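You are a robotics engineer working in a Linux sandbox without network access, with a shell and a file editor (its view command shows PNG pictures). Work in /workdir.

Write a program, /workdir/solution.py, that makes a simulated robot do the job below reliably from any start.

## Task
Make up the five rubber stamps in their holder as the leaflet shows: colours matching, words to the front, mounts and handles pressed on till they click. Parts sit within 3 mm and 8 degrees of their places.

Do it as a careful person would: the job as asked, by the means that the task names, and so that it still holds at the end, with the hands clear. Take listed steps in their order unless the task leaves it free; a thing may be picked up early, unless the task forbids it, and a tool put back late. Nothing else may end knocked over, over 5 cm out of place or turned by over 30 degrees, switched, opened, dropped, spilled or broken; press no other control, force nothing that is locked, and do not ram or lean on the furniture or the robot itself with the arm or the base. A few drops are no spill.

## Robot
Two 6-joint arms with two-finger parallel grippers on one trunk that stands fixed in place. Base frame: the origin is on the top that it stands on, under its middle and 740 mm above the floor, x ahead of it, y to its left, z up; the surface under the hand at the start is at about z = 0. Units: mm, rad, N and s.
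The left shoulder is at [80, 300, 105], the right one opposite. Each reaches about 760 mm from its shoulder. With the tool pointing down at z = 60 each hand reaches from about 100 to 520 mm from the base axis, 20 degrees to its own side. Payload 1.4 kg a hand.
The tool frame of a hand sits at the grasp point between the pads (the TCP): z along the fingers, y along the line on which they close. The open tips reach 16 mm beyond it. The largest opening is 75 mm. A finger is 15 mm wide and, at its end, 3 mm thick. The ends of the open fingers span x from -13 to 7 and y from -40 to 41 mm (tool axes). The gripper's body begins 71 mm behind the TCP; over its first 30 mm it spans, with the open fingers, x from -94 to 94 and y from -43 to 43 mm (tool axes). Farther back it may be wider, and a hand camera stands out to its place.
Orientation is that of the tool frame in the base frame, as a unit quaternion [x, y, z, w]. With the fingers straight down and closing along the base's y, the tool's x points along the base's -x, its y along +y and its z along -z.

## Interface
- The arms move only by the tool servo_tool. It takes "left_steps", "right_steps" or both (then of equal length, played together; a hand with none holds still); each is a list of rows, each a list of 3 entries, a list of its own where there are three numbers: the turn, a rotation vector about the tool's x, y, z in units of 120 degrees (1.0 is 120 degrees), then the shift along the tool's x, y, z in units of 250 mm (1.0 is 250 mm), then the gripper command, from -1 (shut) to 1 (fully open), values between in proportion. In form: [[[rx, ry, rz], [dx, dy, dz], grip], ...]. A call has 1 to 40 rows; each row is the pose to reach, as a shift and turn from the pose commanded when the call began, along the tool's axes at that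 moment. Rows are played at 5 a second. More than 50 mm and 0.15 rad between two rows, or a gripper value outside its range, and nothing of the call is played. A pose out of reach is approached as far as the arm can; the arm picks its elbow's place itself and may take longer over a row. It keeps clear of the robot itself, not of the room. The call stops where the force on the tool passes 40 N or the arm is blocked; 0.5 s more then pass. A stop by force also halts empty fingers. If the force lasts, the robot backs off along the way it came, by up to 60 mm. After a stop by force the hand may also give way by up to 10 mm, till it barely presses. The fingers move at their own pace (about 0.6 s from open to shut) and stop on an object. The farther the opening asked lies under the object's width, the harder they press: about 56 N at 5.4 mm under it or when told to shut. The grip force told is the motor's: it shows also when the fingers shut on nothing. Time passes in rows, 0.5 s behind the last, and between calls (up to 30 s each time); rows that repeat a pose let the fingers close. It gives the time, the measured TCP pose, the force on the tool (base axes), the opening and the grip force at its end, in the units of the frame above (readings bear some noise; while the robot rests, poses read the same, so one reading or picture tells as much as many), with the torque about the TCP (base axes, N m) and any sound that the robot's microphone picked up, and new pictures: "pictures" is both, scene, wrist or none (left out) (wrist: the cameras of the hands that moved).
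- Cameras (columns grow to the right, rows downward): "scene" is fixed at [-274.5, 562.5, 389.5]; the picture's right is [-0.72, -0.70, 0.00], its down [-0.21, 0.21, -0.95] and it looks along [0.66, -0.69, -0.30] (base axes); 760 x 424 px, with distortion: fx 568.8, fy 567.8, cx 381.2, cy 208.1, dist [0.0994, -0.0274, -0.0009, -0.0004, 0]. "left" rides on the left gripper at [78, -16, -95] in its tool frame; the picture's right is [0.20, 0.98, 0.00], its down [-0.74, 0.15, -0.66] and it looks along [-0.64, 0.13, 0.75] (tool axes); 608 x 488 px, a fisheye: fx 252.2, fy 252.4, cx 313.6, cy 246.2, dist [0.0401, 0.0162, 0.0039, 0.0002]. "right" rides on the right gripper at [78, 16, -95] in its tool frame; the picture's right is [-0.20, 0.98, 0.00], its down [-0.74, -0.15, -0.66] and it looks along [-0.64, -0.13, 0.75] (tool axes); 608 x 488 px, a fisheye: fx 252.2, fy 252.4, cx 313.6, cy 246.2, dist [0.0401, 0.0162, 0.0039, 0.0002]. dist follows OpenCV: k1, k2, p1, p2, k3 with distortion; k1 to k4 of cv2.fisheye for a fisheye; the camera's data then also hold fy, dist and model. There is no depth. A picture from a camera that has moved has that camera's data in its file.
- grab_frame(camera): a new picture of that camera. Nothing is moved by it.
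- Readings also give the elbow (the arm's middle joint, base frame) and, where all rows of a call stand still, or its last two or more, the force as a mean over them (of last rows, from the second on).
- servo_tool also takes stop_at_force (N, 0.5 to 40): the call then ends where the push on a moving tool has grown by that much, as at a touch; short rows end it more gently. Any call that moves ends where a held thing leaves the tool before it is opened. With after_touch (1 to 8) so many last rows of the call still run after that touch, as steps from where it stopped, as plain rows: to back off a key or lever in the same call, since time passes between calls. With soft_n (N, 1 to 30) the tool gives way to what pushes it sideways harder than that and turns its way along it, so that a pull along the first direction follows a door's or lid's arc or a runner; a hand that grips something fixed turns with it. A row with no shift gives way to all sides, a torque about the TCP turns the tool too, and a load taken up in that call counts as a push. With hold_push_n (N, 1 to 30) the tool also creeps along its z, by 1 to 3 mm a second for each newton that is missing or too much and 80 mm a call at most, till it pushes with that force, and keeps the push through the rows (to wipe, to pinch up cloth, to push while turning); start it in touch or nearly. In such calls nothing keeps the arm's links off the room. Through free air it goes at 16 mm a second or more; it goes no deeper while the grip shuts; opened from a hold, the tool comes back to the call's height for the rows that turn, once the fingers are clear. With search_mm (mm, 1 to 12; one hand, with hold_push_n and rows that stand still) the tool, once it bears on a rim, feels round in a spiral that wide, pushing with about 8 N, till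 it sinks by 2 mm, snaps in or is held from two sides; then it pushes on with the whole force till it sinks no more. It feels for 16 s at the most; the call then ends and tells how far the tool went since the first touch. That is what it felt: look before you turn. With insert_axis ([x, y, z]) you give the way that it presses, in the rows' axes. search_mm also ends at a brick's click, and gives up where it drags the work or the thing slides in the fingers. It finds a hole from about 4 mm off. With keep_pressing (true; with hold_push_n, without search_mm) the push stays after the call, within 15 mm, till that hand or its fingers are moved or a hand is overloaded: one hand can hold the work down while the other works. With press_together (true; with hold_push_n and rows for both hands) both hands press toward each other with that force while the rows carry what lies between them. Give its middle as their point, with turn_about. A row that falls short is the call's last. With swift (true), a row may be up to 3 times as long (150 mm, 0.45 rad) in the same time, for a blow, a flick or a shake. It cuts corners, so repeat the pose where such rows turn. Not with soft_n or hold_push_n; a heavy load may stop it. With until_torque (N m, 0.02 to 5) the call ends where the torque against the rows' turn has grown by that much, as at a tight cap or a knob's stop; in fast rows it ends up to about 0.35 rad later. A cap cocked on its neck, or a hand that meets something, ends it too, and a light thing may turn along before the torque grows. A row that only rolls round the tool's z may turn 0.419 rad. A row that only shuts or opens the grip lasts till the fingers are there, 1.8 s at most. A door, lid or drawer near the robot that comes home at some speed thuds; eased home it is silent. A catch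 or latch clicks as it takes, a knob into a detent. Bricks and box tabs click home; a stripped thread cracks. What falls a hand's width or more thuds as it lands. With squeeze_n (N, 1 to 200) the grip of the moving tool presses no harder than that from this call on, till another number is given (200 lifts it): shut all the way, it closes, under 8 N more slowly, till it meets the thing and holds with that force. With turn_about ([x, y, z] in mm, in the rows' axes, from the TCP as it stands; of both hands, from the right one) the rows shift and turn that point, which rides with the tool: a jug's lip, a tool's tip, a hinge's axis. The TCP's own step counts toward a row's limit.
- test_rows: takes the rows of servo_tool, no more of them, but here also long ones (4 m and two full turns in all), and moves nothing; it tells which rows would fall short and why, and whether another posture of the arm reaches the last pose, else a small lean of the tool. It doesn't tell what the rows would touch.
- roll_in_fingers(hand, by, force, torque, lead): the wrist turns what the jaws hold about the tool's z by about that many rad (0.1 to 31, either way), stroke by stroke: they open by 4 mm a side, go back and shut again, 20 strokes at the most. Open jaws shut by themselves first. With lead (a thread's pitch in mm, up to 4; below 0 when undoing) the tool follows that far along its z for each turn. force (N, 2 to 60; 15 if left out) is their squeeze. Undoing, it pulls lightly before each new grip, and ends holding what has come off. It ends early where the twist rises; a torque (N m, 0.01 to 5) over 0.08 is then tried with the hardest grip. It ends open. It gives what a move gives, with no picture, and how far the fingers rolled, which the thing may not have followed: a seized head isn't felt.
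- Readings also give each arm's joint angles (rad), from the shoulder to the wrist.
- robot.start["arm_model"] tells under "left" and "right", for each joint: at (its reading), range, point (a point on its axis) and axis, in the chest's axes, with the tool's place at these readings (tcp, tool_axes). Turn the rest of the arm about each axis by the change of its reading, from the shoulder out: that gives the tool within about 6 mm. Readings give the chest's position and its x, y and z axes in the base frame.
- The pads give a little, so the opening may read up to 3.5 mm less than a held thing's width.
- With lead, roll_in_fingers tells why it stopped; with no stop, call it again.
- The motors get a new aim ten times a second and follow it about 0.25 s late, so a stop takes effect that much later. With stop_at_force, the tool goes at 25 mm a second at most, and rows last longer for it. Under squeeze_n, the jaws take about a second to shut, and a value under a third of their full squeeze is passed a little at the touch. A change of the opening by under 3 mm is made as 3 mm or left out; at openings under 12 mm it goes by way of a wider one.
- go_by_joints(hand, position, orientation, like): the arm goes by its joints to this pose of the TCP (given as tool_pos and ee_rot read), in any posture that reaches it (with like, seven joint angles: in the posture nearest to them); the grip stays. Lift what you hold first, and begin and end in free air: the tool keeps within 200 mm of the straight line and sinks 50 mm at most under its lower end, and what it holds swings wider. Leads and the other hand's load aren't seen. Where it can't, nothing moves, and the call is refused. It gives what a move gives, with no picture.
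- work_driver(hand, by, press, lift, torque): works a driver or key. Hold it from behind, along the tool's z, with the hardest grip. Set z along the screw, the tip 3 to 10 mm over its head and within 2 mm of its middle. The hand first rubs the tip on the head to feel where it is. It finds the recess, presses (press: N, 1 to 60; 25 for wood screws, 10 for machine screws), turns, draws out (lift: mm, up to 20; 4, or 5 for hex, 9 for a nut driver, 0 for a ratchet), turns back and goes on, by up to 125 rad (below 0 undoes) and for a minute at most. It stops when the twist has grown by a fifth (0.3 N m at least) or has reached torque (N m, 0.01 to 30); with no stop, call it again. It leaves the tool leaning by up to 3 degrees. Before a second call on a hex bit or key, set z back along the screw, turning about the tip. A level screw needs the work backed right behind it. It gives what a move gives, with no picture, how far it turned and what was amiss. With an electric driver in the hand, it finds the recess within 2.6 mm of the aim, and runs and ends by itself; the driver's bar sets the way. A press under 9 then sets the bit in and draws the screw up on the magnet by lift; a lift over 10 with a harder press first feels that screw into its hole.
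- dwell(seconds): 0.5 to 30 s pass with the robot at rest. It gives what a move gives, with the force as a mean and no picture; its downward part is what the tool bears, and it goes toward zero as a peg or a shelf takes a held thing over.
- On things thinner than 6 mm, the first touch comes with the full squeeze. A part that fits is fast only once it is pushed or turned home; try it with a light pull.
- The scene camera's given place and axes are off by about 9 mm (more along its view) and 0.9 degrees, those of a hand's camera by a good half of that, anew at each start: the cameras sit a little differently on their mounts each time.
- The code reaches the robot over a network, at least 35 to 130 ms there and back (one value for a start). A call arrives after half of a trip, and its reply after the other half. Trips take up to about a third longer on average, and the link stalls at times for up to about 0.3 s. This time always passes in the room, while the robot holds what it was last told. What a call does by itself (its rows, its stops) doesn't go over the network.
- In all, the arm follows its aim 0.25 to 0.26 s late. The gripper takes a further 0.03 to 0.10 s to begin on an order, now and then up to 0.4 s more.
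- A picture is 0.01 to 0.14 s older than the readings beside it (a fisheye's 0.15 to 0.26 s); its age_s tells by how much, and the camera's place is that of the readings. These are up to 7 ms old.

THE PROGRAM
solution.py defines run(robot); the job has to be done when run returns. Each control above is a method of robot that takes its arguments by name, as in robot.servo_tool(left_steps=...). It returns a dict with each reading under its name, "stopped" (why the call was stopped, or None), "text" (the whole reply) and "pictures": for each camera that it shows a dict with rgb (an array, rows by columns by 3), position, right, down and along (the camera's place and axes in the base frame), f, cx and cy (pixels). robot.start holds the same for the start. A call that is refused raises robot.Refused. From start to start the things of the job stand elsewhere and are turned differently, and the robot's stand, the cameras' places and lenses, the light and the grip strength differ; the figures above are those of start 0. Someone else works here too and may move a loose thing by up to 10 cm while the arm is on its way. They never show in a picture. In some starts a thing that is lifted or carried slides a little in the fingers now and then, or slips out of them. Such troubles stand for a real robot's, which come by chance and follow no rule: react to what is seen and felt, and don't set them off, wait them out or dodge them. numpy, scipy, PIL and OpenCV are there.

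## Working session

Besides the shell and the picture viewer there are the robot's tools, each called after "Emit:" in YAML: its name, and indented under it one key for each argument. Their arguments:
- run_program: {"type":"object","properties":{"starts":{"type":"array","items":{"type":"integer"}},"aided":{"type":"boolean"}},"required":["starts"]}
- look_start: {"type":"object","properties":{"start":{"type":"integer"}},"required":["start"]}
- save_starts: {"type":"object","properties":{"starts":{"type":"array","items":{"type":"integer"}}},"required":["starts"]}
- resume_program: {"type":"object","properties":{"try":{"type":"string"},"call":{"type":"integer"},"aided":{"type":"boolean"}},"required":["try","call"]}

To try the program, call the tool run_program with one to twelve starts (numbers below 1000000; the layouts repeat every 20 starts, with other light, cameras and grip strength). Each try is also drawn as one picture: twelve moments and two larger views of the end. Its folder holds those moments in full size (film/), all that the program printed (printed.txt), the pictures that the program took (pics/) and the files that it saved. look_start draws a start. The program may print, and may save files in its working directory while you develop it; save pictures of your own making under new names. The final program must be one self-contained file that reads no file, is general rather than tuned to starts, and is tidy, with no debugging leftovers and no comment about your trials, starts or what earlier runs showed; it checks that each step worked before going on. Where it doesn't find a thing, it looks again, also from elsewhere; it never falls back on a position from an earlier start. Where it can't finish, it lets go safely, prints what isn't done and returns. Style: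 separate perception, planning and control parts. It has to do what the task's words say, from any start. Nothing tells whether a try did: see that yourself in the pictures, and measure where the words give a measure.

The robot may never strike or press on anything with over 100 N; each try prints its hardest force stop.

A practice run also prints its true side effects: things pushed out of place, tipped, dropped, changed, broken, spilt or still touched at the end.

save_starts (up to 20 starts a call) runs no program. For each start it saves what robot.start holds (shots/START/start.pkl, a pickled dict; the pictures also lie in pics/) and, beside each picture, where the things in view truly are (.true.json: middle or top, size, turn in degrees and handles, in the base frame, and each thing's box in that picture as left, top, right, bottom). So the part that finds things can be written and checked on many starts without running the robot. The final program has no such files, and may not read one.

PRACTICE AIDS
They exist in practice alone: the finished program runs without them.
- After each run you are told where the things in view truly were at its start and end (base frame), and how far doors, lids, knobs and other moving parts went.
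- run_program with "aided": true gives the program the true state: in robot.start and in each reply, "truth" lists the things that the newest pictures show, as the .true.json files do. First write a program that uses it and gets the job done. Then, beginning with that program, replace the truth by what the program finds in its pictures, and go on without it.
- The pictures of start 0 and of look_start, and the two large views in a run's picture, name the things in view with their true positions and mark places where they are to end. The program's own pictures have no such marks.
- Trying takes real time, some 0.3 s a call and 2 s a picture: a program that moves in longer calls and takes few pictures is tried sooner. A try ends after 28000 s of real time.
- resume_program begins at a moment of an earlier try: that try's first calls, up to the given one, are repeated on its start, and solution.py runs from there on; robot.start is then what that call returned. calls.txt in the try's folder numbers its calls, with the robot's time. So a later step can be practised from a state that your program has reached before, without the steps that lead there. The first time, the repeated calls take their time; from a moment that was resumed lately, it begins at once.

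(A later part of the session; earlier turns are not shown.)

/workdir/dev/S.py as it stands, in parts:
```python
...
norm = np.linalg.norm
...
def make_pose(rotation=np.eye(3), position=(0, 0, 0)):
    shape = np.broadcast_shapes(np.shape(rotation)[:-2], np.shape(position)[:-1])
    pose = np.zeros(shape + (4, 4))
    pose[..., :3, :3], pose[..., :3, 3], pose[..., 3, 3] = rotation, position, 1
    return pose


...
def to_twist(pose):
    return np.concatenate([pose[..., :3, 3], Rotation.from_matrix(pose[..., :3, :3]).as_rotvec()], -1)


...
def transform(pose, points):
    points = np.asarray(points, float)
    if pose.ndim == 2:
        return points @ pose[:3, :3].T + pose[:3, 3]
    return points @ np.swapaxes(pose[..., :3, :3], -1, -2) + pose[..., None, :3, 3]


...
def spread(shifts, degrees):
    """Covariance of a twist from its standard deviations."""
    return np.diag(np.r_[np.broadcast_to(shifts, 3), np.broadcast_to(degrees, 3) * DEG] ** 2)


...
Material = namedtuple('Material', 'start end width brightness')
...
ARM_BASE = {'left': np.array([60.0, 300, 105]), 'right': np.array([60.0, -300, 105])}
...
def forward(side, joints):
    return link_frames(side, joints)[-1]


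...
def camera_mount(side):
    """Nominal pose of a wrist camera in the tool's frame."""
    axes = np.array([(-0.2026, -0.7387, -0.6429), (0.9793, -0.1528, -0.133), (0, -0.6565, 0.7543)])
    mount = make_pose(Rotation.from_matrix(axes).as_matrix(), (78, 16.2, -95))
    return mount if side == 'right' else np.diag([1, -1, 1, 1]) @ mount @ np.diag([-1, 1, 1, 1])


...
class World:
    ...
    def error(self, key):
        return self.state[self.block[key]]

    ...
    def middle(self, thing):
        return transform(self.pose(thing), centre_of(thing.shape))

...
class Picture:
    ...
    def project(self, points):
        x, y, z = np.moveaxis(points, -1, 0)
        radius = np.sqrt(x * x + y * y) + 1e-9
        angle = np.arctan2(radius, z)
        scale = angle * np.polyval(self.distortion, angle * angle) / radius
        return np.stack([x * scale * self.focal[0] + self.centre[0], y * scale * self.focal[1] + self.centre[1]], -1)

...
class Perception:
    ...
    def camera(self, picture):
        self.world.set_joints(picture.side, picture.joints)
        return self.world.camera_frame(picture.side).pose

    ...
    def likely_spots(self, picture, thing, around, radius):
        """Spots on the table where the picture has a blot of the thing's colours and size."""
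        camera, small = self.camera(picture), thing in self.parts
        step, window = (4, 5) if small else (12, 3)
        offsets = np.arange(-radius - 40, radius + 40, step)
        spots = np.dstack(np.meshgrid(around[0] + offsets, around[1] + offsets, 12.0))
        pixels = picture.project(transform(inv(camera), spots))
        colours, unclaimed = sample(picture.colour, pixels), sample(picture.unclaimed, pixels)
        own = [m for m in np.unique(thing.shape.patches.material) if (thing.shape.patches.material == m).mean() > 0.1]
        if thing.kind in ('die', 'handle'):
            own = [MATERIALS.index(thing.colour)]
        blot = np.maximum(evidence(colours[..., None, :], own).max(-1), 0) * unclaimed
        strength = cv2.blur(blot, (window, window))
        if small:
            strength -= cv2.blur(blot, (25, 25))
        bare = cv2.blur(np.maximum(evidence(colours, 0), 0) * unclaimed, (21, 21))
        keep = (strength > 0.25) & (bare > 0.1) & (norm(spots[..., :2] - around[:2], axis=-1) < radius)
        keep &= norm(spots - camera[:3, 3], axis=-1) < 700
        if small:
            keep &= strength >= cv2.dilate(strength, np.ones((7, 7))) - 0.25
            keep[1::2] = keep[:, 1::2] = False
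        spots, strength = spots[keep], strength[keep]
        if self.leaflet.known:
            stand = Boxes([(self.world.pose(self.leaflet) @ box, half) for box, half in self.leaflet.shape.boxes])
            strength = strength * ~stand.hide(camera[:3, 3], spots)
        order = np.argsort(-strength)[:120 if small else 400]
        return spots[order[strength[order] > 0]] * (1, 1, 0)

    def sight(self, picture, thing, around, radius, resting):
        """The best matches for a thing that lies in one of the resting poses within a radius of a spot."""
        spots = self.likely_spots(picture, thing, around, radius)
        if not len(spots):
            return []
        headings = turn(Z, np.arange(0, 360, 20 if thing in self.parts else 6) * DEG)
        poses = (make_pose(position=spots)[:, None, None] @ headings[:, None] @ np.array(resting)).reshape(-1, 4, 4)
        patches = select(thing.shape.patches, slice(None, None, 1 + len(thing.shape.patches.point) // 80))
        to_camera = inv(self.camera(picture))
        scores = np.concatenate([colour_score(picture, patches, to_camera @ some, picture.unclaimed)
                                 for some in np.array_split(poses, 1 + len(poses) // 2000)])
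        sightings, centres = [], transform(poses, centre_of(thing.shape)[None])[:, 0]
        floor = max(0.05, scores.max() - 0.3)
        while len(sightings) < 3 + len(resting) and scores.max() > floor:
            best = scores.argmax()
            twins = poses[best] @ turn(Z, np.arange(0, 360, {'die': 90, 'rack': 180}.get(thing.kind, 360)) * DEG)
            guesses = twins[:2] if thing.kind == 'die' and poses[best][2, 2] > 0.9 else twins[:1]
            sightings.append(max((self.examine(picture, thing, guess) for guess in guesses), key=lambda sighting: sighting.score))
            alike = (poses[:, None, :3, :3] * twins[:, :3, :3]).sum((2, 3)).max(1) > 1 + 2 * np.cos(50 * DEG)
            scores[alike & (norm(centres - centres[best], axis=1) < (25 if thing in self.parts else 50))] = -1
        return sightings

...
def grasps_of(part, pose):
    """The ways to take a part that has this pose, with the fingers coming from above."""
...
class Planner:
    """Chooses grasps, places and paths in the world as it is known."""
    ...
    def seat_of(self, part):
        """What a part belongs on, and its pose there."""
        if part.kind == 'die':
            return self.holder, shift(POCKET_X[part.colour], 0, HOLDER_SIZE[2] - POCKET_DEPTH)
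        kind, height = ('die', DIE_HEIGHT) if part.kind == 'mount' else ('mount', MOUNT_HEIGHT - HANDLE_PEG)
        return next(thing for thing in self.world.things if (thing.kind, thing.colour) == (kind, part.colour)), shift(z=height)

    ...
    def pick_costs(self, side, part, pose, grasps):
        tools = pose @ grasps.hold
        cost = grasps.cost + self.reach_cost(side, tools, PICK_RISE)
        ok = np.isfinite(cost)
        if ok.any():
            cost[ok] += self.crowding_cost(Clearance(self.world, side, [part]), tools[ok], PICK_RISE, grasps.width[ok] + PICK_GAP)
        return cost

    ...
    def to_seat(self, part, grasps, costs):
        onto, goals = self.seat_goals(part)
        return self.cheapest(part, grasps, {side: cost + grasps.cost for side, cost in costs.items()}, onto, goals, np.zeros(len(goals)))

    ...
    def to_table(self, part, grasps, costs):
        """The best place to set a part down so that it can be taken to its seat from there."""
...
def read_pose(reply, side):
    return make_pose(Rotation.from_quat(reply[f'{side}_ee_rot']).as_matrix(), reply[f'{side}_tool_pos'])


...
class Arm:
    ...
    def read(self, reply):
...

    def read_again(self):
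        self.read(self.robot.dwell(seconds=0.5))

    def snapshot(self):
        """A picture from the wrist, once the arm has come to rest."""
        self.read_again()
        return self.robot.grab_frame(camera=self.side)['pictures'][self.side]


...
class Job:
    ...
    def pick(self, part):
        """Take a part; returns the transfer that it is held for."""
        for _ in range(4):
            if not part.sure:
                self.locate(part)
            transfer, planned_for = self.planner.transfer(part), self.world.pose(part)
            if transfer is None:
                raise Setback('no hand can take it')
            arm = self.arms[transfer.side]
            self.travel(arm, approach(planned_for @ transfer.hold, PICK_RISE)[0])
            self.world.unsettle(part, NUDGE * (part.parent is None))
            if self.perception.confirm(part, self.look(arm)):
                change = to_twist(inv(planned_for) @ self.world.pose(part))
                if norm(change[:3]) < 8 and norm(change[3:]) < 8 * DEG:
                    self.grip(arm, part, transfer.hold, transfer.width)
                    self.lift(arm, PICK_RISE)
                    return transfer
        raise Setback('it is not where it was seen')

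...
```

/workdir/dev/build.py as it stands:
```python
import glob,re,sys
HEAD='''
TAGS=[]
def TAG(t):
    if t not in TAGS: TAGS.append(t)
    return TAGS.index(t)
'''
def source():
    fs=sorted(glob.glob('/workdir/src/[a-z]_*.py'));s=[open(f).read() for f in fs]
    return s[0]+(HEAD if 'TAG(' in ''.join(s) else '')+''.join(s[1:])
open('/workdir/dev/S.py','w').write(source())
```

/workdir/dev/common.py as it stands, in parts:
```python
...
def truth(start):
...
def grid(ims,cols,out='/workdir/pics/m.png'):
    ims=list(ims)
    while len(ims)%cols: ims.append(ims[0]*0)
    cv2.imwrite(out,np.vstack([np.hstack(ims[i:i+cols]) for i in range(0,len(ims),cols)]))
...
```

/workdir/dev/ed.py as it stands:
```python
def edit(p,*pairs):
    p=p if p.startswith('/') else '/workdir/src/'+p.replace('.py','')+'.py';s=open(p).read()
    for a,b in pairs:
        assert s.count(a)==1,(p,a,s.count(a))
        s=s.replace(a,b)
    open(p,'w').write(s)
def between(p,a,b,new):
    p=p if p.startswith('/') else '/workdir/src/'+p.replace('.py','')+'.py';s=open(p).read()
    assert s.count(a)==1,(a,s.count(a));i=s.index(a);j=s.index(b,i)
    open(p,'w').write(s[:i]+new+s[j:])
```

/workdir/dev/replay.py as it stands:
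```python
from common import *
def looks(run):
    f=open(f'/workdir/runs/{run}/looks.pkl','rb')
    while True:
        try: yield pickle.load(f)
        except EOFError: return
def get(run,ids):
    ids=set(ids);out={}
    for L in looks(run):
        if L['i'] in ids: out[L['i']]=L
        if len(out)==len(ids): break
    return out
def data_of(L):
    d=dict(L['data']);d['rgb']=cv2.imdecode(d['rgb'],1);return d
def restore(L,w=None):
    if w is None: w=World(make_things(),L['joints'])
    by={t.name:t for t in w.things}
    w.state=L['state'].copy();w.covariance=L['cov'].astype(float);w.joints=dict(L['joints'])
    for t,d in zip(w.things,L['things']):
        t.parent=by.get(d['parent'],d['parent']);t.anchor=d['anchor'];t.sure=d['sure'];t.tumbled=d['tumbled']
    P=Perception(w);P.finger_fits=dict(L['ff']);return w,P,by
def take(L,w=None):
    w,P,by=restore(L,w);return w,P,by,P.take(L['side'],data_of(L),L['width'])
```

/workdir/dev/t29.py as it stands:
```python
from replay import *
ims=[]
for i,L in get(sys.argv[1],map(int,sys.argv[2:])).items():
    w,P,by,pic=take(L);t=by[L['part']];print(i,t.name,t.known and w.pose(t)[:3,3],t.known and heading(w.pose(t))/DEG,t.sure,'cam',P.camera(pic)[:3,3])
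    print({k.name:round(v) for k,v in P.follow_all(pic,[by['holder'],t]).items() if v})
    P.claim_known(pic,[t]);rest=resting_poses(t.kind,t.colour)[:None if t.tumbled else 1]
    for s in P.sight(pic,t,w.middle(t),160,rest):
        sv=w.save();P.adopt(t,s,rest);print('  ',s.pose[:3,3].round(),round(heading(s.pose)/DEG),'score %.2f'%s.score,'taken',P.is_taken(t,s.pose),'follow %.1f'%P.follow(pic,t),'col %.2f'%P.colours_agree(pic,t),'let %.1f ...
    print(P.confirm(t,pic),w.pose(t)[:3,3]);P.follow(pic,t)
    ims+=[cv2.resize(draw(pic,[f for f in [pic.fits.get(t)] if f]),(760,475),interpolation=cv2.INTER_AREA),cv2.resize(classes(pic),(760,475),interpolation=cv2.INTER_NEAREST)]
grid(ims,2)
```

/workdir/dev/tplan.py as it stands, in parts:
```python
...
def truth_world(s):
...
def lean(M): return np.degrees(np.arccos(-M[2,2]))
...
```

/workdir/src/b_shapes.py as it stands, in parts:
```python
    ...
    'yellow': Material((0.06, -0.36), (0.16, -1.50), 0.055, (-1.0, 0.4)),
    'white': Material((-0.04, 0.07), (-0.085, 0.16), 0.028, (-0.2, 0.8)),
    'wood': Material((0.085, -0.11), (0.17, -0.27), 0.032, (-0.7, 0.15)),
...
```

View /workdir/pics/m.png

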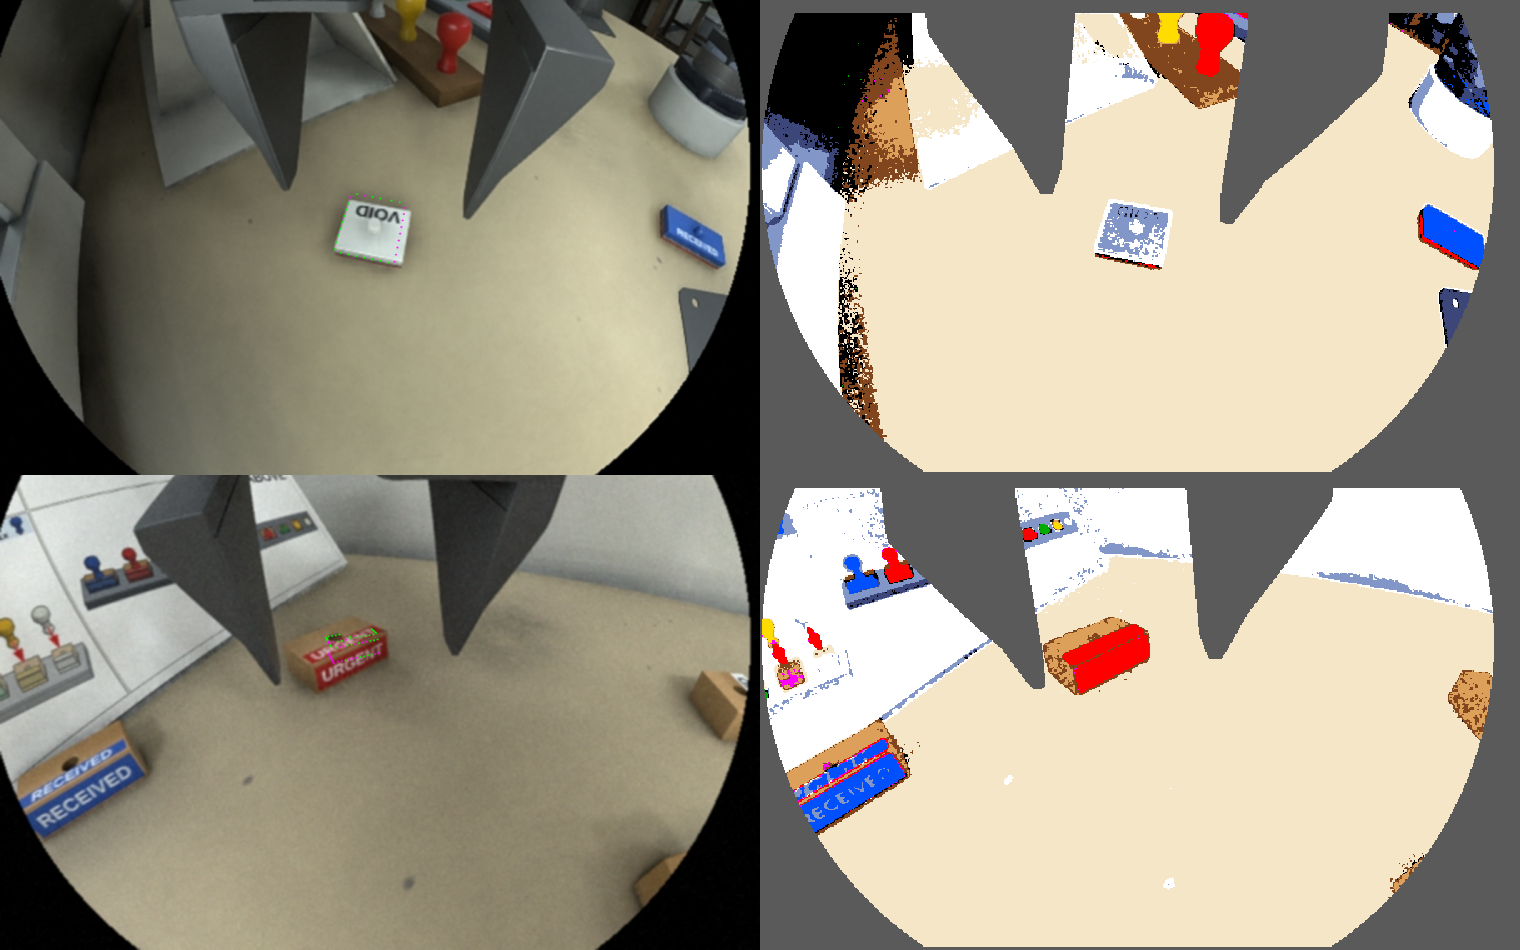

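```bash
cd /workdir/dev; cat > t30.py <<'EOF'
from replay import *
Ls=get('015_start1',(13,28,46,56,57,58))
for i,L in Ls.items():
    w,P,by=restore(L);print(i,L['side'],L['tag'],(L['joints']['right']/DEG).round(1),[(w.error(('right',k))/DEG).round(2) for k in ('joints','sag')],w.error(('right','camera'))[:3])
L=Ls[57];w,P,by,pic=take(L);print(pic.joints/DEG,L['data']['age_s'],pic.read_pose[:3,3],pic.read_pose[:3,2])
for n in ('red mount','blue mount','white mount'): print(n,w.middle(by[n]),(np.array([607,379])-pic.project(transform(inv(P.camera(pic)),w.middle(by[n]))))*1.25+(0,475))
print(truth(1)['red mount'][:3,3]);print(P.camera(pic)[:3,2:].T)
EOF
python t30.py; grep -B3 -A3 "look 57" ../runs/015_start1/log.txt | cut -c1-200
```

```text
13 left view<locate [-27.6 -20.  104.9  72.3  90.    0.5] [array([ 0.09, -0.14, -0.09,  4.19, -0.97, -2.  ]), array([ 0.  ,  0.  ,  0.  , -0.07,  0.01, -0.  ])] [-0.23 -3.85 -1.25]
28 right check_hold<check_hold [ 51.8   8.6 104.9  61.8  91.1   7.8] [array([-0.38, -0.09,  0.14,  4.35, -1.41, -2.67]), array([ 0.  ,  0.04, -0.  , -0.07,  0.1 ,  0.01])] [-0.15 -4.02 -1.11]
46 right pick [ 83.4  40.9  61.1  72.8  90.8 102.3] [array([-0.33,  0.03, -0.07,  4.43, -1.33, -2.62]), array([ 0.  ,  0.04, -0.01, -0.11,  0.08,  0.01])] [-0.14 -4.02 -1.11]
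56 right grip [ 83.4  41.5  60.   73.1  90.7 102.4] [array([-0.34,  0.02, -0.07,  4.48, -1.31, -2.64]), array([ 0.  ,  0.04, -0.01, -0.11,  0.08,  0.01])] [-0.13 -4.03 -1.1 ]
57 right view<locate [-3.4 58.8 27.1 60.7 90.2  0.9] [array([-0.34,  0.02, -0.08,  4.49, -1.3 , -2.64]), array([ 0.  ,  0.04, -0.01, -0.1 ,  0.08,  0.01])] [-0.13 -4.03 -1.1 ]
58 right view<locate [-14.4  51.2  41.4  81.1  91.6  -0.4] [array([-0.35,  0.02, -0.07,  4.48, -1.31, -2.64]), array([ 0.  ,  0.04, -0.01, -0.12,  0.07,  0.01])] [-0.13 -4.03 -1.1 ]
[-3.27 58.58 27.44 60.48 90.2   0.82] 0.214 [ 524.5 -308.8  131.1] [ 0.94 -0.2  -0.27]
red mount [ 659.83 -317.56    9.  ] [346.32 753.57]
blue mount [ 588.53 -192.86    9.41] [ 87.65 889.09]
white mount [ 535.98 -496.95    8.89] [752.23 792.53]
[ 657. -321.    0.]
[[   0.92   -0.16   -0.36]
 [ 524.65 -312.22  124.57]]
== white die call 296 t 537 real 274
  !! SETBACK white die no hand can take it
== red mount call 296 t 537 real 274
  look 57 r view<locate mr:33/65 mb:0/52
  !! SETBACK red mount no hand can take it
== red mount call 301 t 0 real 279
  !! SETBACK red mount no hand can take it
```

```bash
cd /workdir/dev; sed -n 294,304p ../runs/015_start1/calls.txt; cat > exp5.py <<'EOF'
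from replay import *
def run(robot):
    print([l for l in robot.start['text'].split('\n') if not l.startswith(('left_','chest'))])
    ims=[]
    for k in range(3):
        r=robot.dwell(seconds=.5);print(r['right_tool_pos'],r['right_joint angles'],r['right_ft_force'])
        ims.append(cv2.resize(robot.grab_frame(camera='right')['pictures']['right']['rgb'][::-1,::-1,::-1],(530,424)))
    s=robot.grab_frame(camera='scene')['pictures']['scene']['rgb'][...,::-1]
    cv2.imwrite('/workdir/pics/m.png',np.hstack([ims[0],ims[2],s]))
EOF
```

```text
294 534.5 s servo_tool
295 535.6 s servo_tool
296 536.7 s servo_tool
297 543.8 s servo_tool
298 544.7 s servo_tool
299 545.9 s servo_tool
300 546.9 s dwell
301 547.0 s grab_frame
302 550.6 s servo_tool
303 551.6 s dwell
304 551.7 s grab_frame
```

Emit:
resume_program:
  try: "015_start1"
  call: 299

```text
start 1: the program ran to its end; ended at 549 s after 7 calls; force stops 0; side effects: none; picture: runs/017_start1/film.png
truly, at the start (base frame, mm): stamp holder middle [278.0, -125.0, 10.0], turned -44.0 degrees; blue stamp die middle [71.0, 161.0, 8.0], turned 164.0 degrees; red stamp die middle [153.0, -158.0, 8.0], turned 45.0 degrees; green stamp die middle [360.0, 64.0, 8.0], turned 122.0 degrees; yellow stamp die middle [185.0, 75.0, 8.0], turned 139.0 degrees; white stamp die middle [291.0, 213.0, 8.0], turned 5.0 degrees; received stamp mount middle [587.0, -197.0, 9.0], turned -53.0 degrees; blue stamp handle middle [406.0, -77.0, 35.0], turned -46.0 degrees; urgent stamp mount middle [657.0, -321.0, 9.0], turned -63.0 degrees; red stamp handle middle [277.0, 57.0, 35.0], turned -46.0 degrees; copy stamp mount middle [479.0, -391.0, 9.0], turned -16.0 degrees; green stamp handle middle [449.0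, -121.0, 35.0], turned -46.0 degrees; paid stamp mount middle [475.0, -253.0, 9.0], turned -111.0 degrees; yellow stamp handle middle [320.0, 12.0, 35.0], turned -46.0 degrees; void stamp mount middle [532.0, -500.0, 9.0], turned -29.0 degrees; white stamp handle middle [363.0, -32.0, 35.0], turned -46.0 degrees
truly, at the end (base frame, mm): stamp holder middle [278.0, -125.0, 10.0], turned -44.0 degrees; blue stamp die middle [71.0, 161.0, 8.0], turned 164.0 degrees; red stamp die middle [240.0, -89.0, 24.0], turned -44.0 degrees; green stamp die middle [289.0, -136.0, 24.0], turned -44.0 degrees; yellow stamp die middle [335.0, -179.0, 24.0], turned -44.0 degrees; white stamp die middle [291.0, 213.0, 8.0], turned 5.0 degrees; received stamp mount middle [587.0, -197.0, 9.0], turned -53.0 degrees; blue stamp handle middle [404.0, -79.0, 35.0], turned -43.0 degrees; urgent stamp mount middle [657.0, -321.0, 9.0], turned -63.0 degrees; red stamp handle middle [268.0, 47.0, 35.0], turned -42.0 degrees; green stamp handle middle [450.0, -121.0, 35.0], turned -43.0 degrees; paid stamp mount middle [475.0, -253.0, 9.0], turned -111.0 degrees; yellow stamp handle middle [313.0, 5.0, 35.0], turned -43.0 degrees; void stamp mount middle [532.0, -500.0, 9.0], turned -29.0 degrees; white stamp handle middle [359.0, -37.0, 35.0], turned -43.0 degrees; leaflet middle [755.0, -161.0, 133.0], turned -35.0 degrees
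['time: 545.9', 'right_tool_pos: [642.3, -333.6, 94.7]', 'right_ee_rot: [0.036, 0.956, -0.008, 0.291]', 'right_ft_force: [-5.9, 1.0, -2.8]', 'right_wrist_torque: [0.0, -0.07, 0.02]', 'right_gripper_width: 75.0', 'right_grip_force: 0.0', 'right_joint angles: [-0.058, 1.03, 0.0, 0.469, 1.054, 1.574, 0.016]', 'right_elbow: [306.1, -313.9, 241.0]', "right joints allow a turn about the tool's z of: [2.094, -2.094]"]
[640.7, -333.8, 95.0] [-0.059, 1.025, 0.0, 0.475, 1.058, 1.574, 0.014] [-6.6, 1.1, -2.7]
[640.6, -333.8, 94.7] [-0.059, 1.025, 0.0, 0.475, 1.059, 1.574, 0.014] [-6.7, 1.3, -1.8]
[641.9, -334.1, 97.5] [-0.059, 1.025, 0.0, 0.466, 1.059, 1.574, 0.014] [-5.8, 1.0, -2.7]
```

View /workdir/pics/m.png

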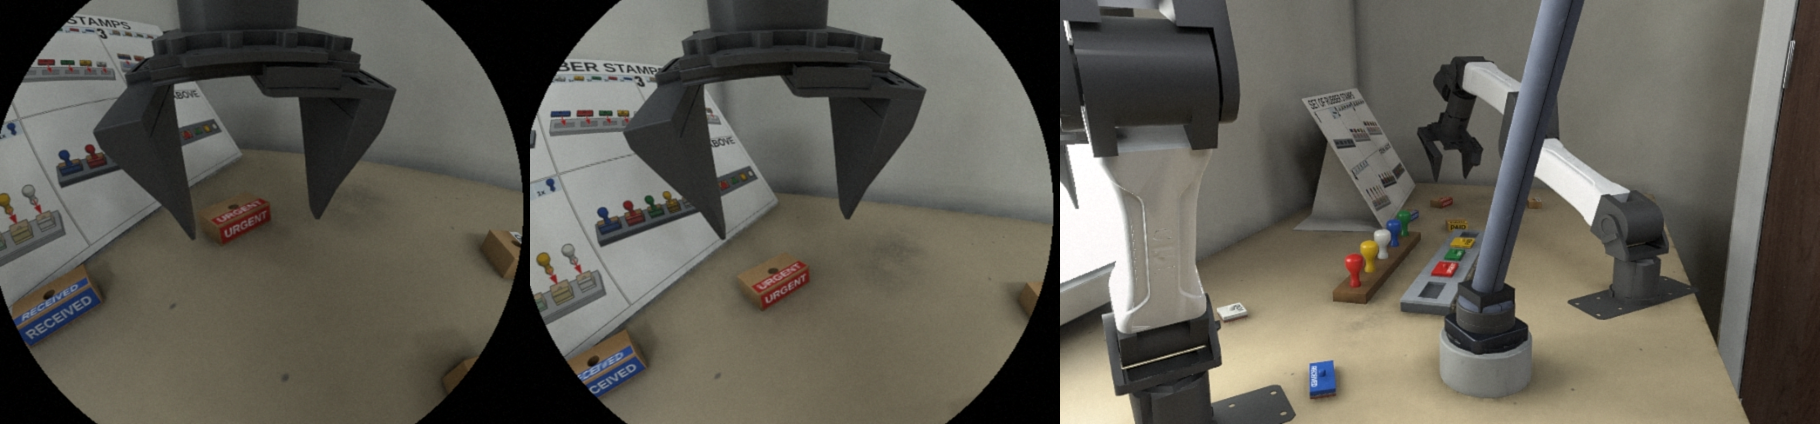

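```bash
cd /workdir/dev; cat > exp5.py <<'EOF'
from replay import *
def run(robot):
    ims=[]
    for k in range(12):
        if k in (0,6,9): r=robot.dwell(seconds=.5);print('dwell',r['time'],r['right_tool_pos'],r['right_joint angles'],r['right_ft_force'])
        g=robot.grab_frame(camera='right');d=g['pictures']['right'];print(g.get('time'),d['age_s'],d['position'],d['along'],{k:v for k,v in d.items() if k not in('rgb','position','along','right','down','dist')} if k==0 else '')
        ims.append(cv2.resize(d['rgb'][::-1,::-1,::-1],(304,244)))
    grid(ims,6)
EOF
```

```text
(no output)
```

Emit:
resume_program:
  try: "015_start1"
  call: 299

```text
start 1: the program ran to its end; ended at 550 s after 15 calls; force stops 0; side effects: none; picture: runs/018_start1/film.png
truly, at the start (base frame, mm): stamp holder middle [278.0, -125.0, 10.0], turned -44.0 degrees; blue stamp die middle [71.0, 161.0, 8.0], turned 164.0 degrees; red stamp die middle [153.0, -158.0, 8.0], turned 45.0 degrees; green stamp die middle [360.0, 64.0, 8.0], turned 122.0 degrees; yellow stamp die middle [185.0, 75.0, 8.0], turned 139.0 degrees; white stamp die middle [291.0, 213.0, 8.0], turned 5.0 degrees; received stamp mount middle [587.0, -197.0, 9.0], turned -53.0 degrees; blue stamp handle middle [406.0, -77.0, 35.0], turned -46.0 degrees; urgent stamp mount middle [657.0, -321.0, 9.0], turned -63.0 degrees; red stamp handle middle [277.0, 57.0, 35.0], turned -46.0 degrees; copy stamp mount middle [479.0, -391.0, 9.0], turned -16.0 degrees; green stamp handle middle [449.0, -121.0, 35.0], turned -46.0 degrees; paid stamp mount middle [475.0, -253.0, 9.0], turned -111.0 degrees; yellow stamp handle middle [320.0, 12.0, 35.0], turned -46.0 degrees; void stamp mount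 middle [532.0, -500.0, 9.0], turned -29.0 degrees; white stamp handle middle [363.0, -32.0, 35.0], turned -46.0 degrees
truly, at the end (base frame, mm): stamp holder middle [278.0, -125.0, 10.0], turned -44.0 degrees; blue stamp die middle [71.0, 161.0, 8.0], turned 164.0 degrees; red stamp die middle [240.0, -89.0, 24.0], turned -44.0 degrees; green stamp die middle [289.0, -136.0, 24.0], turned -44.0 degrees; yellow stamp die middle [335.0, -179.0, 24.0], turned -44.0 degrees; white stamp die middle [291.0, 213.0, 8.0], turned 5.0 degrees; received stamp mount middle [587.0, -197.0, 9.0], turned -53.0 degrees; blue stamp handle middle [404.0, -79.0, 35.0], turned -43.0 degrees; urgent stamp mount middle [657.0, -321.0, 9.0], turned -63.0 degrees; red stamp handle middle [268.0, 47.0, 35.0], turned -42.0 degrees; green stamp handle middle [450.0, -121.0, 35.0], turned -43.0 degrees; paid stamp mount middle [475.0, -253.0, 9.0], turned -111.0 degrees; yellow stamp handle middle [313.0, 5.0, 35.0], turned -43.0 degrees; void stamp mount middle [532.0, -500.0, 9.0], turned -29.0 degrees; white stamp handle middle [359.0, -37.0, 35.0], turned -43.0 degrees; leaflet middle [755.0, -161.0, 133.0], turned -35.0 degrees
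dwell 546.9 [640.7, -333.8, 95.0] [-0.059, 1.025, 0.0, 0.475, 1.058, 1.574, 0.014] [-6.6, 1.1, -2.7]
None 0.204 [ 524.4 -308.9  131.2] [ 0.94 -0.2  -0.27] {'f': 252.2, 'cx': 313.6, 'cy': 246.2, 'fy': 252.4, 'model': 'fisheye', 'age_s': 0.204}
None 0.218 [ 524.3 -308.9  131.2] [ 0.94 -0.2  -0.28] 
None 0.202 [ 524.3 -308.9  131.2] [ 0.94 -0.2  -0.28] 
None 0.228 [ 524.3 -308.9  131.2] [ 0.94 -0.2  -0.28] 
None 0.212 [ 524.3 -308.9  131.2] [ 0.94 -0.2  -0.28] 
None 0.229 [ 524.3 -308.9  131.2] [ 0.94 -0.2  -0.28] 
dwell 548.3 [641.6, -334.0, 97.3] [-0.059, 1.025, 0.0, 0.466, 1.059, 1.574, 0.014] [-5.5, 0.9, -2.3]
None 0.2 [ 525.3 -309.   132.6] [ 0.94 -0.2  -0.27] 
None 0.217 [ 525.3 -309.   132.6] [ 0.94 -0.2  -0.27] 
None 0.211 [ 525.3 -309.   132.6] [ 0.94 -0.2  -0.27] 
dwell 549.5 [641.7, -334.0, 97.4] [-0.059, 1.025, 0.0, 0.466, 1.059, 1.574, 0.014] [-6.1, -0.1, -1.9]
None 0.229 [ 525.4 -309.   132.6] [ 0.94 -0.2  -0.27] 
None 0.222 [ 525.4 -309.   132.6] [ 0.94 -0.2  -0.27] 
None 0.216 [ 525.4 -309.   132.6] [ 0.94 -0.2  -0.27]
```

View /workdir/pics/m.png

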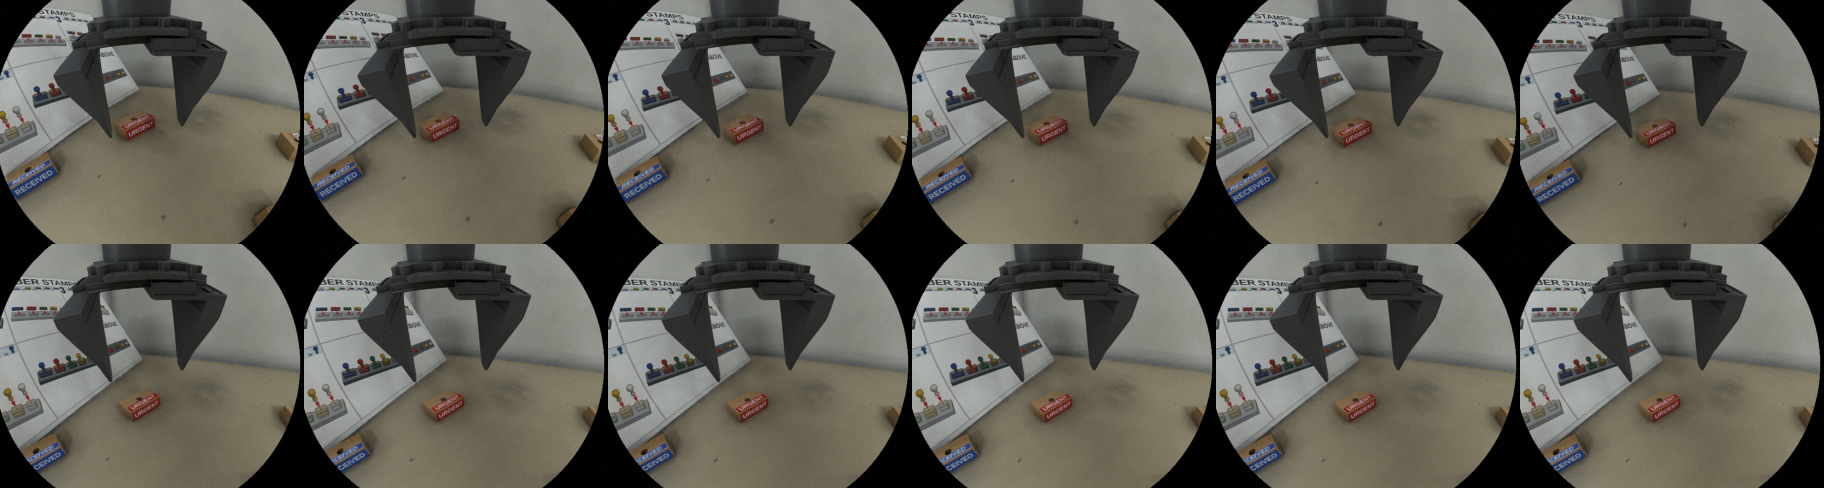

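```bash
cd /workdir/dev; cat > t31.py <<'EOF'
from replay import *
for run in sys.argv[1:]:
  out=[]
  for L in looks(run):
    d=L['data'];axes=np.array([d['right'],d['down'],d['along']]).T;rp=make_pose(Rotation.from_matrix(axes).as_matrix(),d['position'])
    cam=forward(L['side'],L['joints'][L['side']])@camera_mount(L['side']);tw=to_twist(inv(cam)@rp)
    out.append((L['i'],norm(tw[:3]),norm(tw[3:])/DEG,L['joints'][L['side']][2]/DEG))
  o=np.array(out);print(run,np.percentile(o[:,1:3],[50,90,98],axis=0).T);print(o[np.argsort(-o[:,2])[:5]].tolist().__repr__()[:0],o[np.argsort(-o[:,2])[:5]])
EOF
python t31.py 015_start1 015_start8 012_start8
```

```text
015_start1 [[0.67 1.01 1.13]
 [0.13 0.18 0.21]]
 [[ 48.     0.71   0.24 129.62]
 [ 19.     1.     0.22 129.68]
 [  6.     0.82   0.21 100.39]
 [ 76.     0.53   0.2   82.18]
 [ 72.     0.61   0.2  102.33]]
015_start8 [[0.51 0.77 0.91]
 [0.1  0.17 0.2 ]]
 [[ 19.     0.85   0.22  52.98]
 [ 21.     0.43   0.21  78.3 ]
 [ 73.     0.47   0.21 112.72]
 [ 86.     0.44   0.19 101.7 ]
 [ 58.     0.38   0.19  55.59]]
012_start8 [[0.53 0.82 0.96]
 [0.11 0.17 0.2 ]]
 [[482.     0.45   0.24  59.07]
 [178.     0.82   0.23 109.91]
 [211.     0.26   0.23 104.9 ]
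 [174.     0.74   0.22 110.33]
 [235.     0.69   0.22  65.78]]
```

```bash
cd /workdir; cat > /tmp/e5.py <<'EOF'
import sys,re; sys.path.insert(0,'/workdir/dev')
from ed import *
edit('b_shapes',("'white': Material((-0.04, 0.07), (-0.085, 0.16), 0.028, (-0.2, 0.8))","'white': Material((-0.04, 0.07), (-0.12, 0.22), 0.028, (-0.15, 0.8))"))
edit('f_perception',('''"""Spots on the table where the picture has a blot of the thing's colours and size."""''','''"""Spots on the table where the picture has a blot of the thing's colours and size, and how clear each is."""'''),
('''            keep &= strength >= cv2.dilate(strength, np.ones((7, 7))) - 0.25
''','''            keep &= strength >= cv2.dilate(strength, np.ones((7, 7))) - 0.25
            keep &= np.min([norm(spots - base, axis=-1) for base in ARM_BASE.values()], axis=0) < 700
'''),
('''        return spots[order[strength[order] > 0]] * (1, 1, 0)
''','''        order = order[strength[order] > 0]
        return spots[order] * (1, 1, 0), strength[order]
'''),
("        spots = self.likely_spots(","        spots, strength = self.likely_spots("),
('''                                 for some in np.array_split(poses, 1 + len(poses) // 2000)])
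''','''                                 for some in np.array_split(poses, 1 + len(poses) // 2000)])
        scores += 0.5 * np.repeat(strength - strength.max(), len(poses) // len(spots)) * (thing in self.parts)
'''))
edit('h_control',('''    def read_again(self):
        self.read(self.robot.dwell(seconds=0.5))

''',''),('''        self.read_again()
''','''        for _ in range(6):
            before = self.reading
            self.read(self.robot.dwell(seconds=0.5))
            if norm(self.reading[:3, 3] - before[:3, 3]) < 0.28:
                break
'''))
edit('i_job',('''            if transfer is None:
                raise''','''            if transfer is None:
                part.sure = False
                raise'''))
EOF
python /tmp/e5.py; python dev/build.py; cd dev; cat tsurvey.py; python t29.py 015_start1 44; ls ../runs; cat tplan.py
```

```text
from common import *
def report(P,s,verbose=False):
    w=P.world;tr=truth(s);out=[]
    for t in w.things:
        if t.kind=='leaflet': out.append('leaflet %.2f %s %.0f'%(P.leaflet_score,transform(w.pose(t),[0,96.5,0])[:2].round(),heading(w.pose(t))/DEG) if t.known else 'NO LEAFLET');continue
        if not t.known: out.append(t.name+' MISSING %s'%getattr(t,'outcomes',''));continue
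        M=w.pose(t)
        if t.name in tr: d=norm(M[:2,3]-tr[t.name][:2,3]);a=wrap(heading(M)-heading(tr[t.name]))/DEG
        elif t.kind=='handle' and tr.get('lying',[0])[0]==t.colour: d=norm(transform(M,[0,0,29])[:2]-tr['lying'][1][:2]);a=0
        else: continue
        if t.kind=='handle':a=0
        if t.kind=='rack':a=wrap(2*a*DEG)/2/DEG
        if d>5 or abs(a)>5 or verbose: out.append('%s %s d%.0f a%.0f'%(t.name,getattr(t,'outcomes',''),d,a))
    return '; '.join(out)
if __name__=='__main__':
  for s in map(int,sys.argv[1:]):
    t0=time.time();L=pickle.load(open(f'/workdir/runs/009_start{s}/log.pkl','rb'));P=Perception(new_world(s))
    pics=[P.take(h,p,r[h+'_gripper_width']) for h,r,p in L];P.survey(pics)
    print(s,'%.0fs'%(time.time()-t0),P.finger_fits,report(P,s,len(sys.argv)<3))
44 white die [294.62 215.03  -0.  ] -84.36708889151055 True cam [270.78 293.51 152.32]
{'white die': 1, 'rack': 10, 'blue die': 20, 'red handle': 17, 'yellow handle': 10}
   [292. 217.   0.] 5 score 1.96 taken False follow 12.0 col 0.97 let 2.0
   [415. 188.  -0.] -127 score 1.25 taken False follow -7.2 col 0.88 let 0.0
   [434. 210.  -0.] -36 score 1.39 taken False follow 0.4 col 0.88 let 0.1
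   [357. 111.  -0.] 53 score 1.28 taken False follow 2.8 col 0.74 let 0.5
True [294.31 214.86   0.  ]
002_start1
003_start0
004_start0
005_start19
006_start0
006_start11
006_start8
007_start11
008_start14
009_start20
009_start21
009_start25
009_start27
009_start29
009_start32
009_start33
009_start35
009_start36
009_start37
009_start38
009_start39
010_start0
011_start14
011_start8
012_start8
013_start8
014_start8
015_start1
015_start8
016_start1
017_start1
018_start1
from common import *
LF={0:(614,-197,-91),1:(545,76,-45),5:(622,-136,-90),7:(638,-237,-90),9:(566,-216,-89),12:(488,113,-43),13:(466,70,-45),15:(496,94,-44),16:(561,-22,-47),17:(637,-233,-90),18:(539,-3,-45),19:(507,105,-46),6:(505,-175,-90),2:(510,100,-45)}
PARK={'left':(5,170,195,22),'right':(-30,200,195,22)}
def truth_world(s):
    w=new_world(s);tr=truth(s);T={t.name:t for t in w.things};c=spread(1,1)
    x,y,a=LF.get(s%20,(620,-200,-90));w.put(T['leaflet'],None,shift(x,y)@turn(Z,a*DEG)@shift(0,-96.5),c)
    for t in w.things:
        if t.name in tr: w.put(t,None,tr[t.name],c)
        elif t.kind=='handle':
            if tr.get('lying',[0])[0]==t.colour: w.put(t,None,shift(*tr['lying'][1][:2])@turn(Z,tr['lying'][2]*DEG)@resting_poses('handle',t.colour)[0],c)
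            else: w.put(t,None,tr['rack']@shift(62*(('red','yellow','white','blue','green').index(t.colour)-2),0,6),c)
    for h in SIDES: w.joints[h]=inverse(h,polar_pose(h,*PARK[h]))
    return w,T
def lean(M): return np.degrees(np.arccos(-M[2,2]))
def sim(s):
    w,T=truth_world(s);pl=Planner(w);out=[];t0=time.time();c=spread(1,1);nroute=0
    for t in w.things[3:]:
        o=t.kind[0]+t.colour[0]+':'
        if not t.known or not pl.seat_of(t)[0].known: out.append(o+'?');continue
        for k in range(3):
            v=pl.viewpoint(transform(w.pose(t),centre_of(t.shape)),[t],[])
            if v is None: o+='NOVIEW '
            tf=pl.transfer(t)
            if tf is None: o+='NOPLAN';break
            h=tf.side;g=other_side(h);w.joints[g]=inverse(g,polar_pose(g,*PARK[g]));P=w.pose(t)@tf.hold
            q=w.joints_for(h,approach(P,PICK_RISE)[0]);r=pl.route(h,q,75)
            if r is None: o+='NOROUTE1 '
            w.joints[h]=q;w.put(t,h,inv(tf.hold),c);G=w.pose(tf.onto)@tf.goal@tf.hold
            q=w.joints_for(h,approach(G,pl.rise(t,tf.onto))[0]);r2=pl.route(h,q,tf.width)
            if r2 is None: o+='NOROUTE2 '
            w.joints[h]=q;w.put(t,tf.onto,tf.goal,c);o+='%s%.0f'%(h[0].upper(),tf.cost)+('(%.0f/%.0f)'%(lean(P),lean(G)) if max(lean(P),lean(G))>15 else '')
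            nroute+=len(r if r is not None else [])+len(r2 if r2 is not None else [])
            if tf.onto is not None: break
        if not o.endswith(':R0'): out.append(o)
    print(s,'%.0fs'%(time.time()-t0),nroute,*out,flush=True)
if __name__=='__main__':
    for s in map(int,sys.argv[1:]): sim(s)
```

```bash
cd /workdir/dev; export OMP_NUM_THREADS=1; (python tsurvey.py 20 21 25 27 29 32 > /tmp/a.txt; python tplan.py 0 1 2 3 4 5 6 7 8 9 >> /tmp/a.txt) 2>&1 & (python tsurvey.py 33 35 36 37 38 39 > /tmp/b.txt; python tplan.py 10 11 12 13 14 15 16 17 18 19 >> /tmp/b.txt) 2>&1; wait; cat /tmp/a.txt /tmp/b.txt | sed 's/{[^}]*}//' | cut -c1-330
```

```text
20 53s  leaflet 2.88 [ 613. -196.] -92; green die [129, 126, 124, 90] d7 a1; yellow die [113, 118, 99, 110] d9 a1; red handle [224, 75, 227, 228] d7 a0
21 52s  leaflet 2.27 [545.  73.] -45; blue die MISSING [-34, -31, -7, -15]
25 50s  leaflet 3.09 [ 622. -135.] -90; blue die [73, 124, 124, 100] d6 a-0; red die [85, 83, 84, 78] d8 a3; green die [88, 86, 88, 88] d7 a-0; yellow die [-6, 5] d8 a88
27 57s  leaflet 3.06 [ 636. -234.] -90; red die [167, 158, 171, 170] d6 a-1; green die [112, 84, 104, 106] d7 a1; yellow die [102, 105, 73, 64] d7 a1
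29 50s  leaflet 3.00 [ 566. -215.] -89; blue die [129, 138, 131, 131] d5 a1; red die [141, 154, 154, 152] d7 a0; green die [203, 201, 201, 202] d10 a-0; yellow die [24, 57, 50, 56] d11 a1
32 49s  leaflet 2.25 [489. 111.] -43
0 14s 42 dr:L3 dg:L6R0 dy:L9(20/20)R0 mb:R1 mr:R2 hr:L16(44/37)
1 15s 44 db:R1 dg:R1 dw:L7R0 mb:R5(20/20) mr:R12(37/37)R0 mw:R2 hr:R1 hg:R1
2 15s 43 db:R1 dr:R1 dy:L7R0 dw:R1 mb:R5(22/22) mr:R6(22/22) my:R2 mw:R2
3 12s 36 db:L3 dr:L2 dg:L6 dy:R1 dw:R1
4 15s 46 db:L8R0 dg:R2 dy:L7R0 dw:R1 mb:R2 mr:R2 hb:R1
5 12s 44 db:L3 dr:L3 dg:L8R0 dy:L7R0 hr:R2 hy:R1
6 9s 29 db:L6(22/22) mb:? mw:? hb:? hr:R2 hg:R5(22/22) hy:R2 hw:?
7 17s 49 dr:R2 dg:L7R0 dy:R5(22/22) dw:L7R0 hr:R1 hg:R20R19R19
8 13s 44 dr:L6(22/22) dy:R1 dw:L7R0 mb:R4
9 11s 42 dg:R5(22/22) dy:L7R0 mb:R2 mr:R2
33 48s  leaflet 2.38 [467.  68.] -46; red die [83, 84, 84, 82] d5 a-0; yellow die [23, 23, 13] d5 a3; white die [20, 30, 38, 19] d397 a-30; red handle  d5 a0
35 53s  leaflet 2.57 [500.  90.] -44; red die [58, 58, 64, 3] d12 a0; white die [28, 15, 33, 18] d911 a-147; blue mount [56, 63, 16, 8] d127 a104; yellow mount MISSING []
36 53s  leaflet 2.67 [561. -20.] -47; blue die [117, 127, 131, 132] d8 a-1; red mount [168, 170, 166, 167] d6 a-1
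37 58s  leaflet 2.85 [ 636. -231.] -90
38 48s  leaflet 2.46 [540.   2.] -45
39 57s  leaflet 2.29 [510. 105.] -46; green handle [122, 124, 117, 124] d14 a0
10 16s 50 db:L2 dr:L6R0 dg:L7R0 dy:L9R0 dw:R1 hb:R1 hr:R2 hy:R1 hw:R1
11 17s 44 dg:L7R0 dy:L7R0 dw:R4 mr:R2 mg:R1
12 16s 44 db:L2 dg:L6(20/20) mb:R5 mr:R11(30/30)R0 mw:R2 hb:R1 hr:R1 hg:R1 hy:R1 hw:R1
13 13s 48 dr:L2 dw:L7R0 mr:R5(22/22) my:R1
14 17s 48 db:L2 dr:L6 dg:R1 dy:L6R0 mb:R2 mr:R2 hb:R1 hr:L17(44/37)
15 15s 47 db:L3 dr:R1 dg:R3 dy:R1 dw:L10(20/20)R0 mb:R9(30/30) mr:R17(44/44)R0 my:R8(22/22)R0 mw:R2 hg:R1 hw:R1
16 12s 43 dg:L7R0 dw:? mb:R5(22/22) mr:R28(44/44)R0 my:R2 mw:? hg:R1 hw:R2
17 20s 53 db:R2 dg:L9(22/22)R0 dy:L7R0 dw:R1 mr:R8(22/22)R0 hr:R21R15(44/37)
18 14s 42 db:? dy:L7R0 dw:R4 mb:? mr:R5(22/22) my:R5R0 hb:R4 hw:R1
19 25s 47 db:R2 dy:L5 dw:R5(22/22) mb:R9(30/30) mr:R7(20/20) hg:R22R18(37/44)
```

```bash
cd /workdir/dev; cat > t32.py <<'EOF'
from tplan import *
for s,c in ((7,'green'),(0,'red'),(17,'red'),(19,'green')):
    w,T=truth_world(s);pl=Planner(w);cv=spread(1,1);t=T[c+' handle']
    for u in w.things[3:]:
        if u.kind!='handle' or (COLOURS.index(u.colour)<COLOURS.index(c)): w.put(u,*pl.seat_of(u),cv)
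    print(s,'seat',w.pose(pl.seat_of(t)[0])[:3,3].round(),'at',w.pose(t)[:3,3].round(),w.pose(t)[:3,2])
    for k in range(2):
        pose=w.pose(t);g=grasps_of(t,pose);costs={h:pl.pick_costs(h,t,pose,g)+ARM_COST[h] for h in SIDES}
        d=pl.to_seat(t,g,costs);u=pl.to_table(t,g,costs)
        print('  direct',d and (d.side,round(d.cost),round(lean(pose@d.hold)),round(lean(w.pose(d.onto)@d.goal@d.hold))),'table',u and (u.side,round(u.cost),u.goal[:3,3].round(),u.goal[:3,2]))
        if u: w.put(t,None,u.goal,cv)
EOF
python t32.py
```

```text
7 seat [ 285. -265.   26.] at [ 374. -400.    7.] [ 0.97 -0.15  0.16]
  direct None table ('right', 20, array([ 183., -238.,    7.]), array([-0.85,  0.49,  0.16]))
  direct ('right', 22, 30, 51) table ('right', 19, array([ 183., -238.,    7.]), array([-0.85,  0.49,  0.16]))
0 seat [ 261. -147.   26.] at [469. -45.   7.] [-0.39  0.91  0.16]
  direct ('left', 16, 44, 37) table ('right', 21, array([340.,  -3.,   7.]), array([ 0.49, -0.85,  0.16]))
  direct ('right', 21, 30, 51) table ('right', 19, array([379., -42.,   7.]), array([-0.85,  0.49,  0.16]))
17 seat [ 321. -192.   26.] at [421.  -1.   7.] [0.91 0.39 0.16]
  direct None table ('right', 21, array([351., -14.,   7.]), array([-0.85,  0.49,  0.16]))
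  direct ('right', 15, 44, 37) table ('right', 20, array([351., -14.,   7.]), array([-0.85,  0.49,  0.16]))
19 seat [ 199. -160.   26.] at [ 497. -130.    7.] [0.9  0.4  0.16]
  direct None table ('right', 22, array([159.,  84.,   7.]), array([-0.99,  0.  ,  0.16]))
  direct ('right', 18, 37, 44) table ('right', 20, array([159.,  84.,   7.]), array([-0.99,  0.  ,  0.16]))
```

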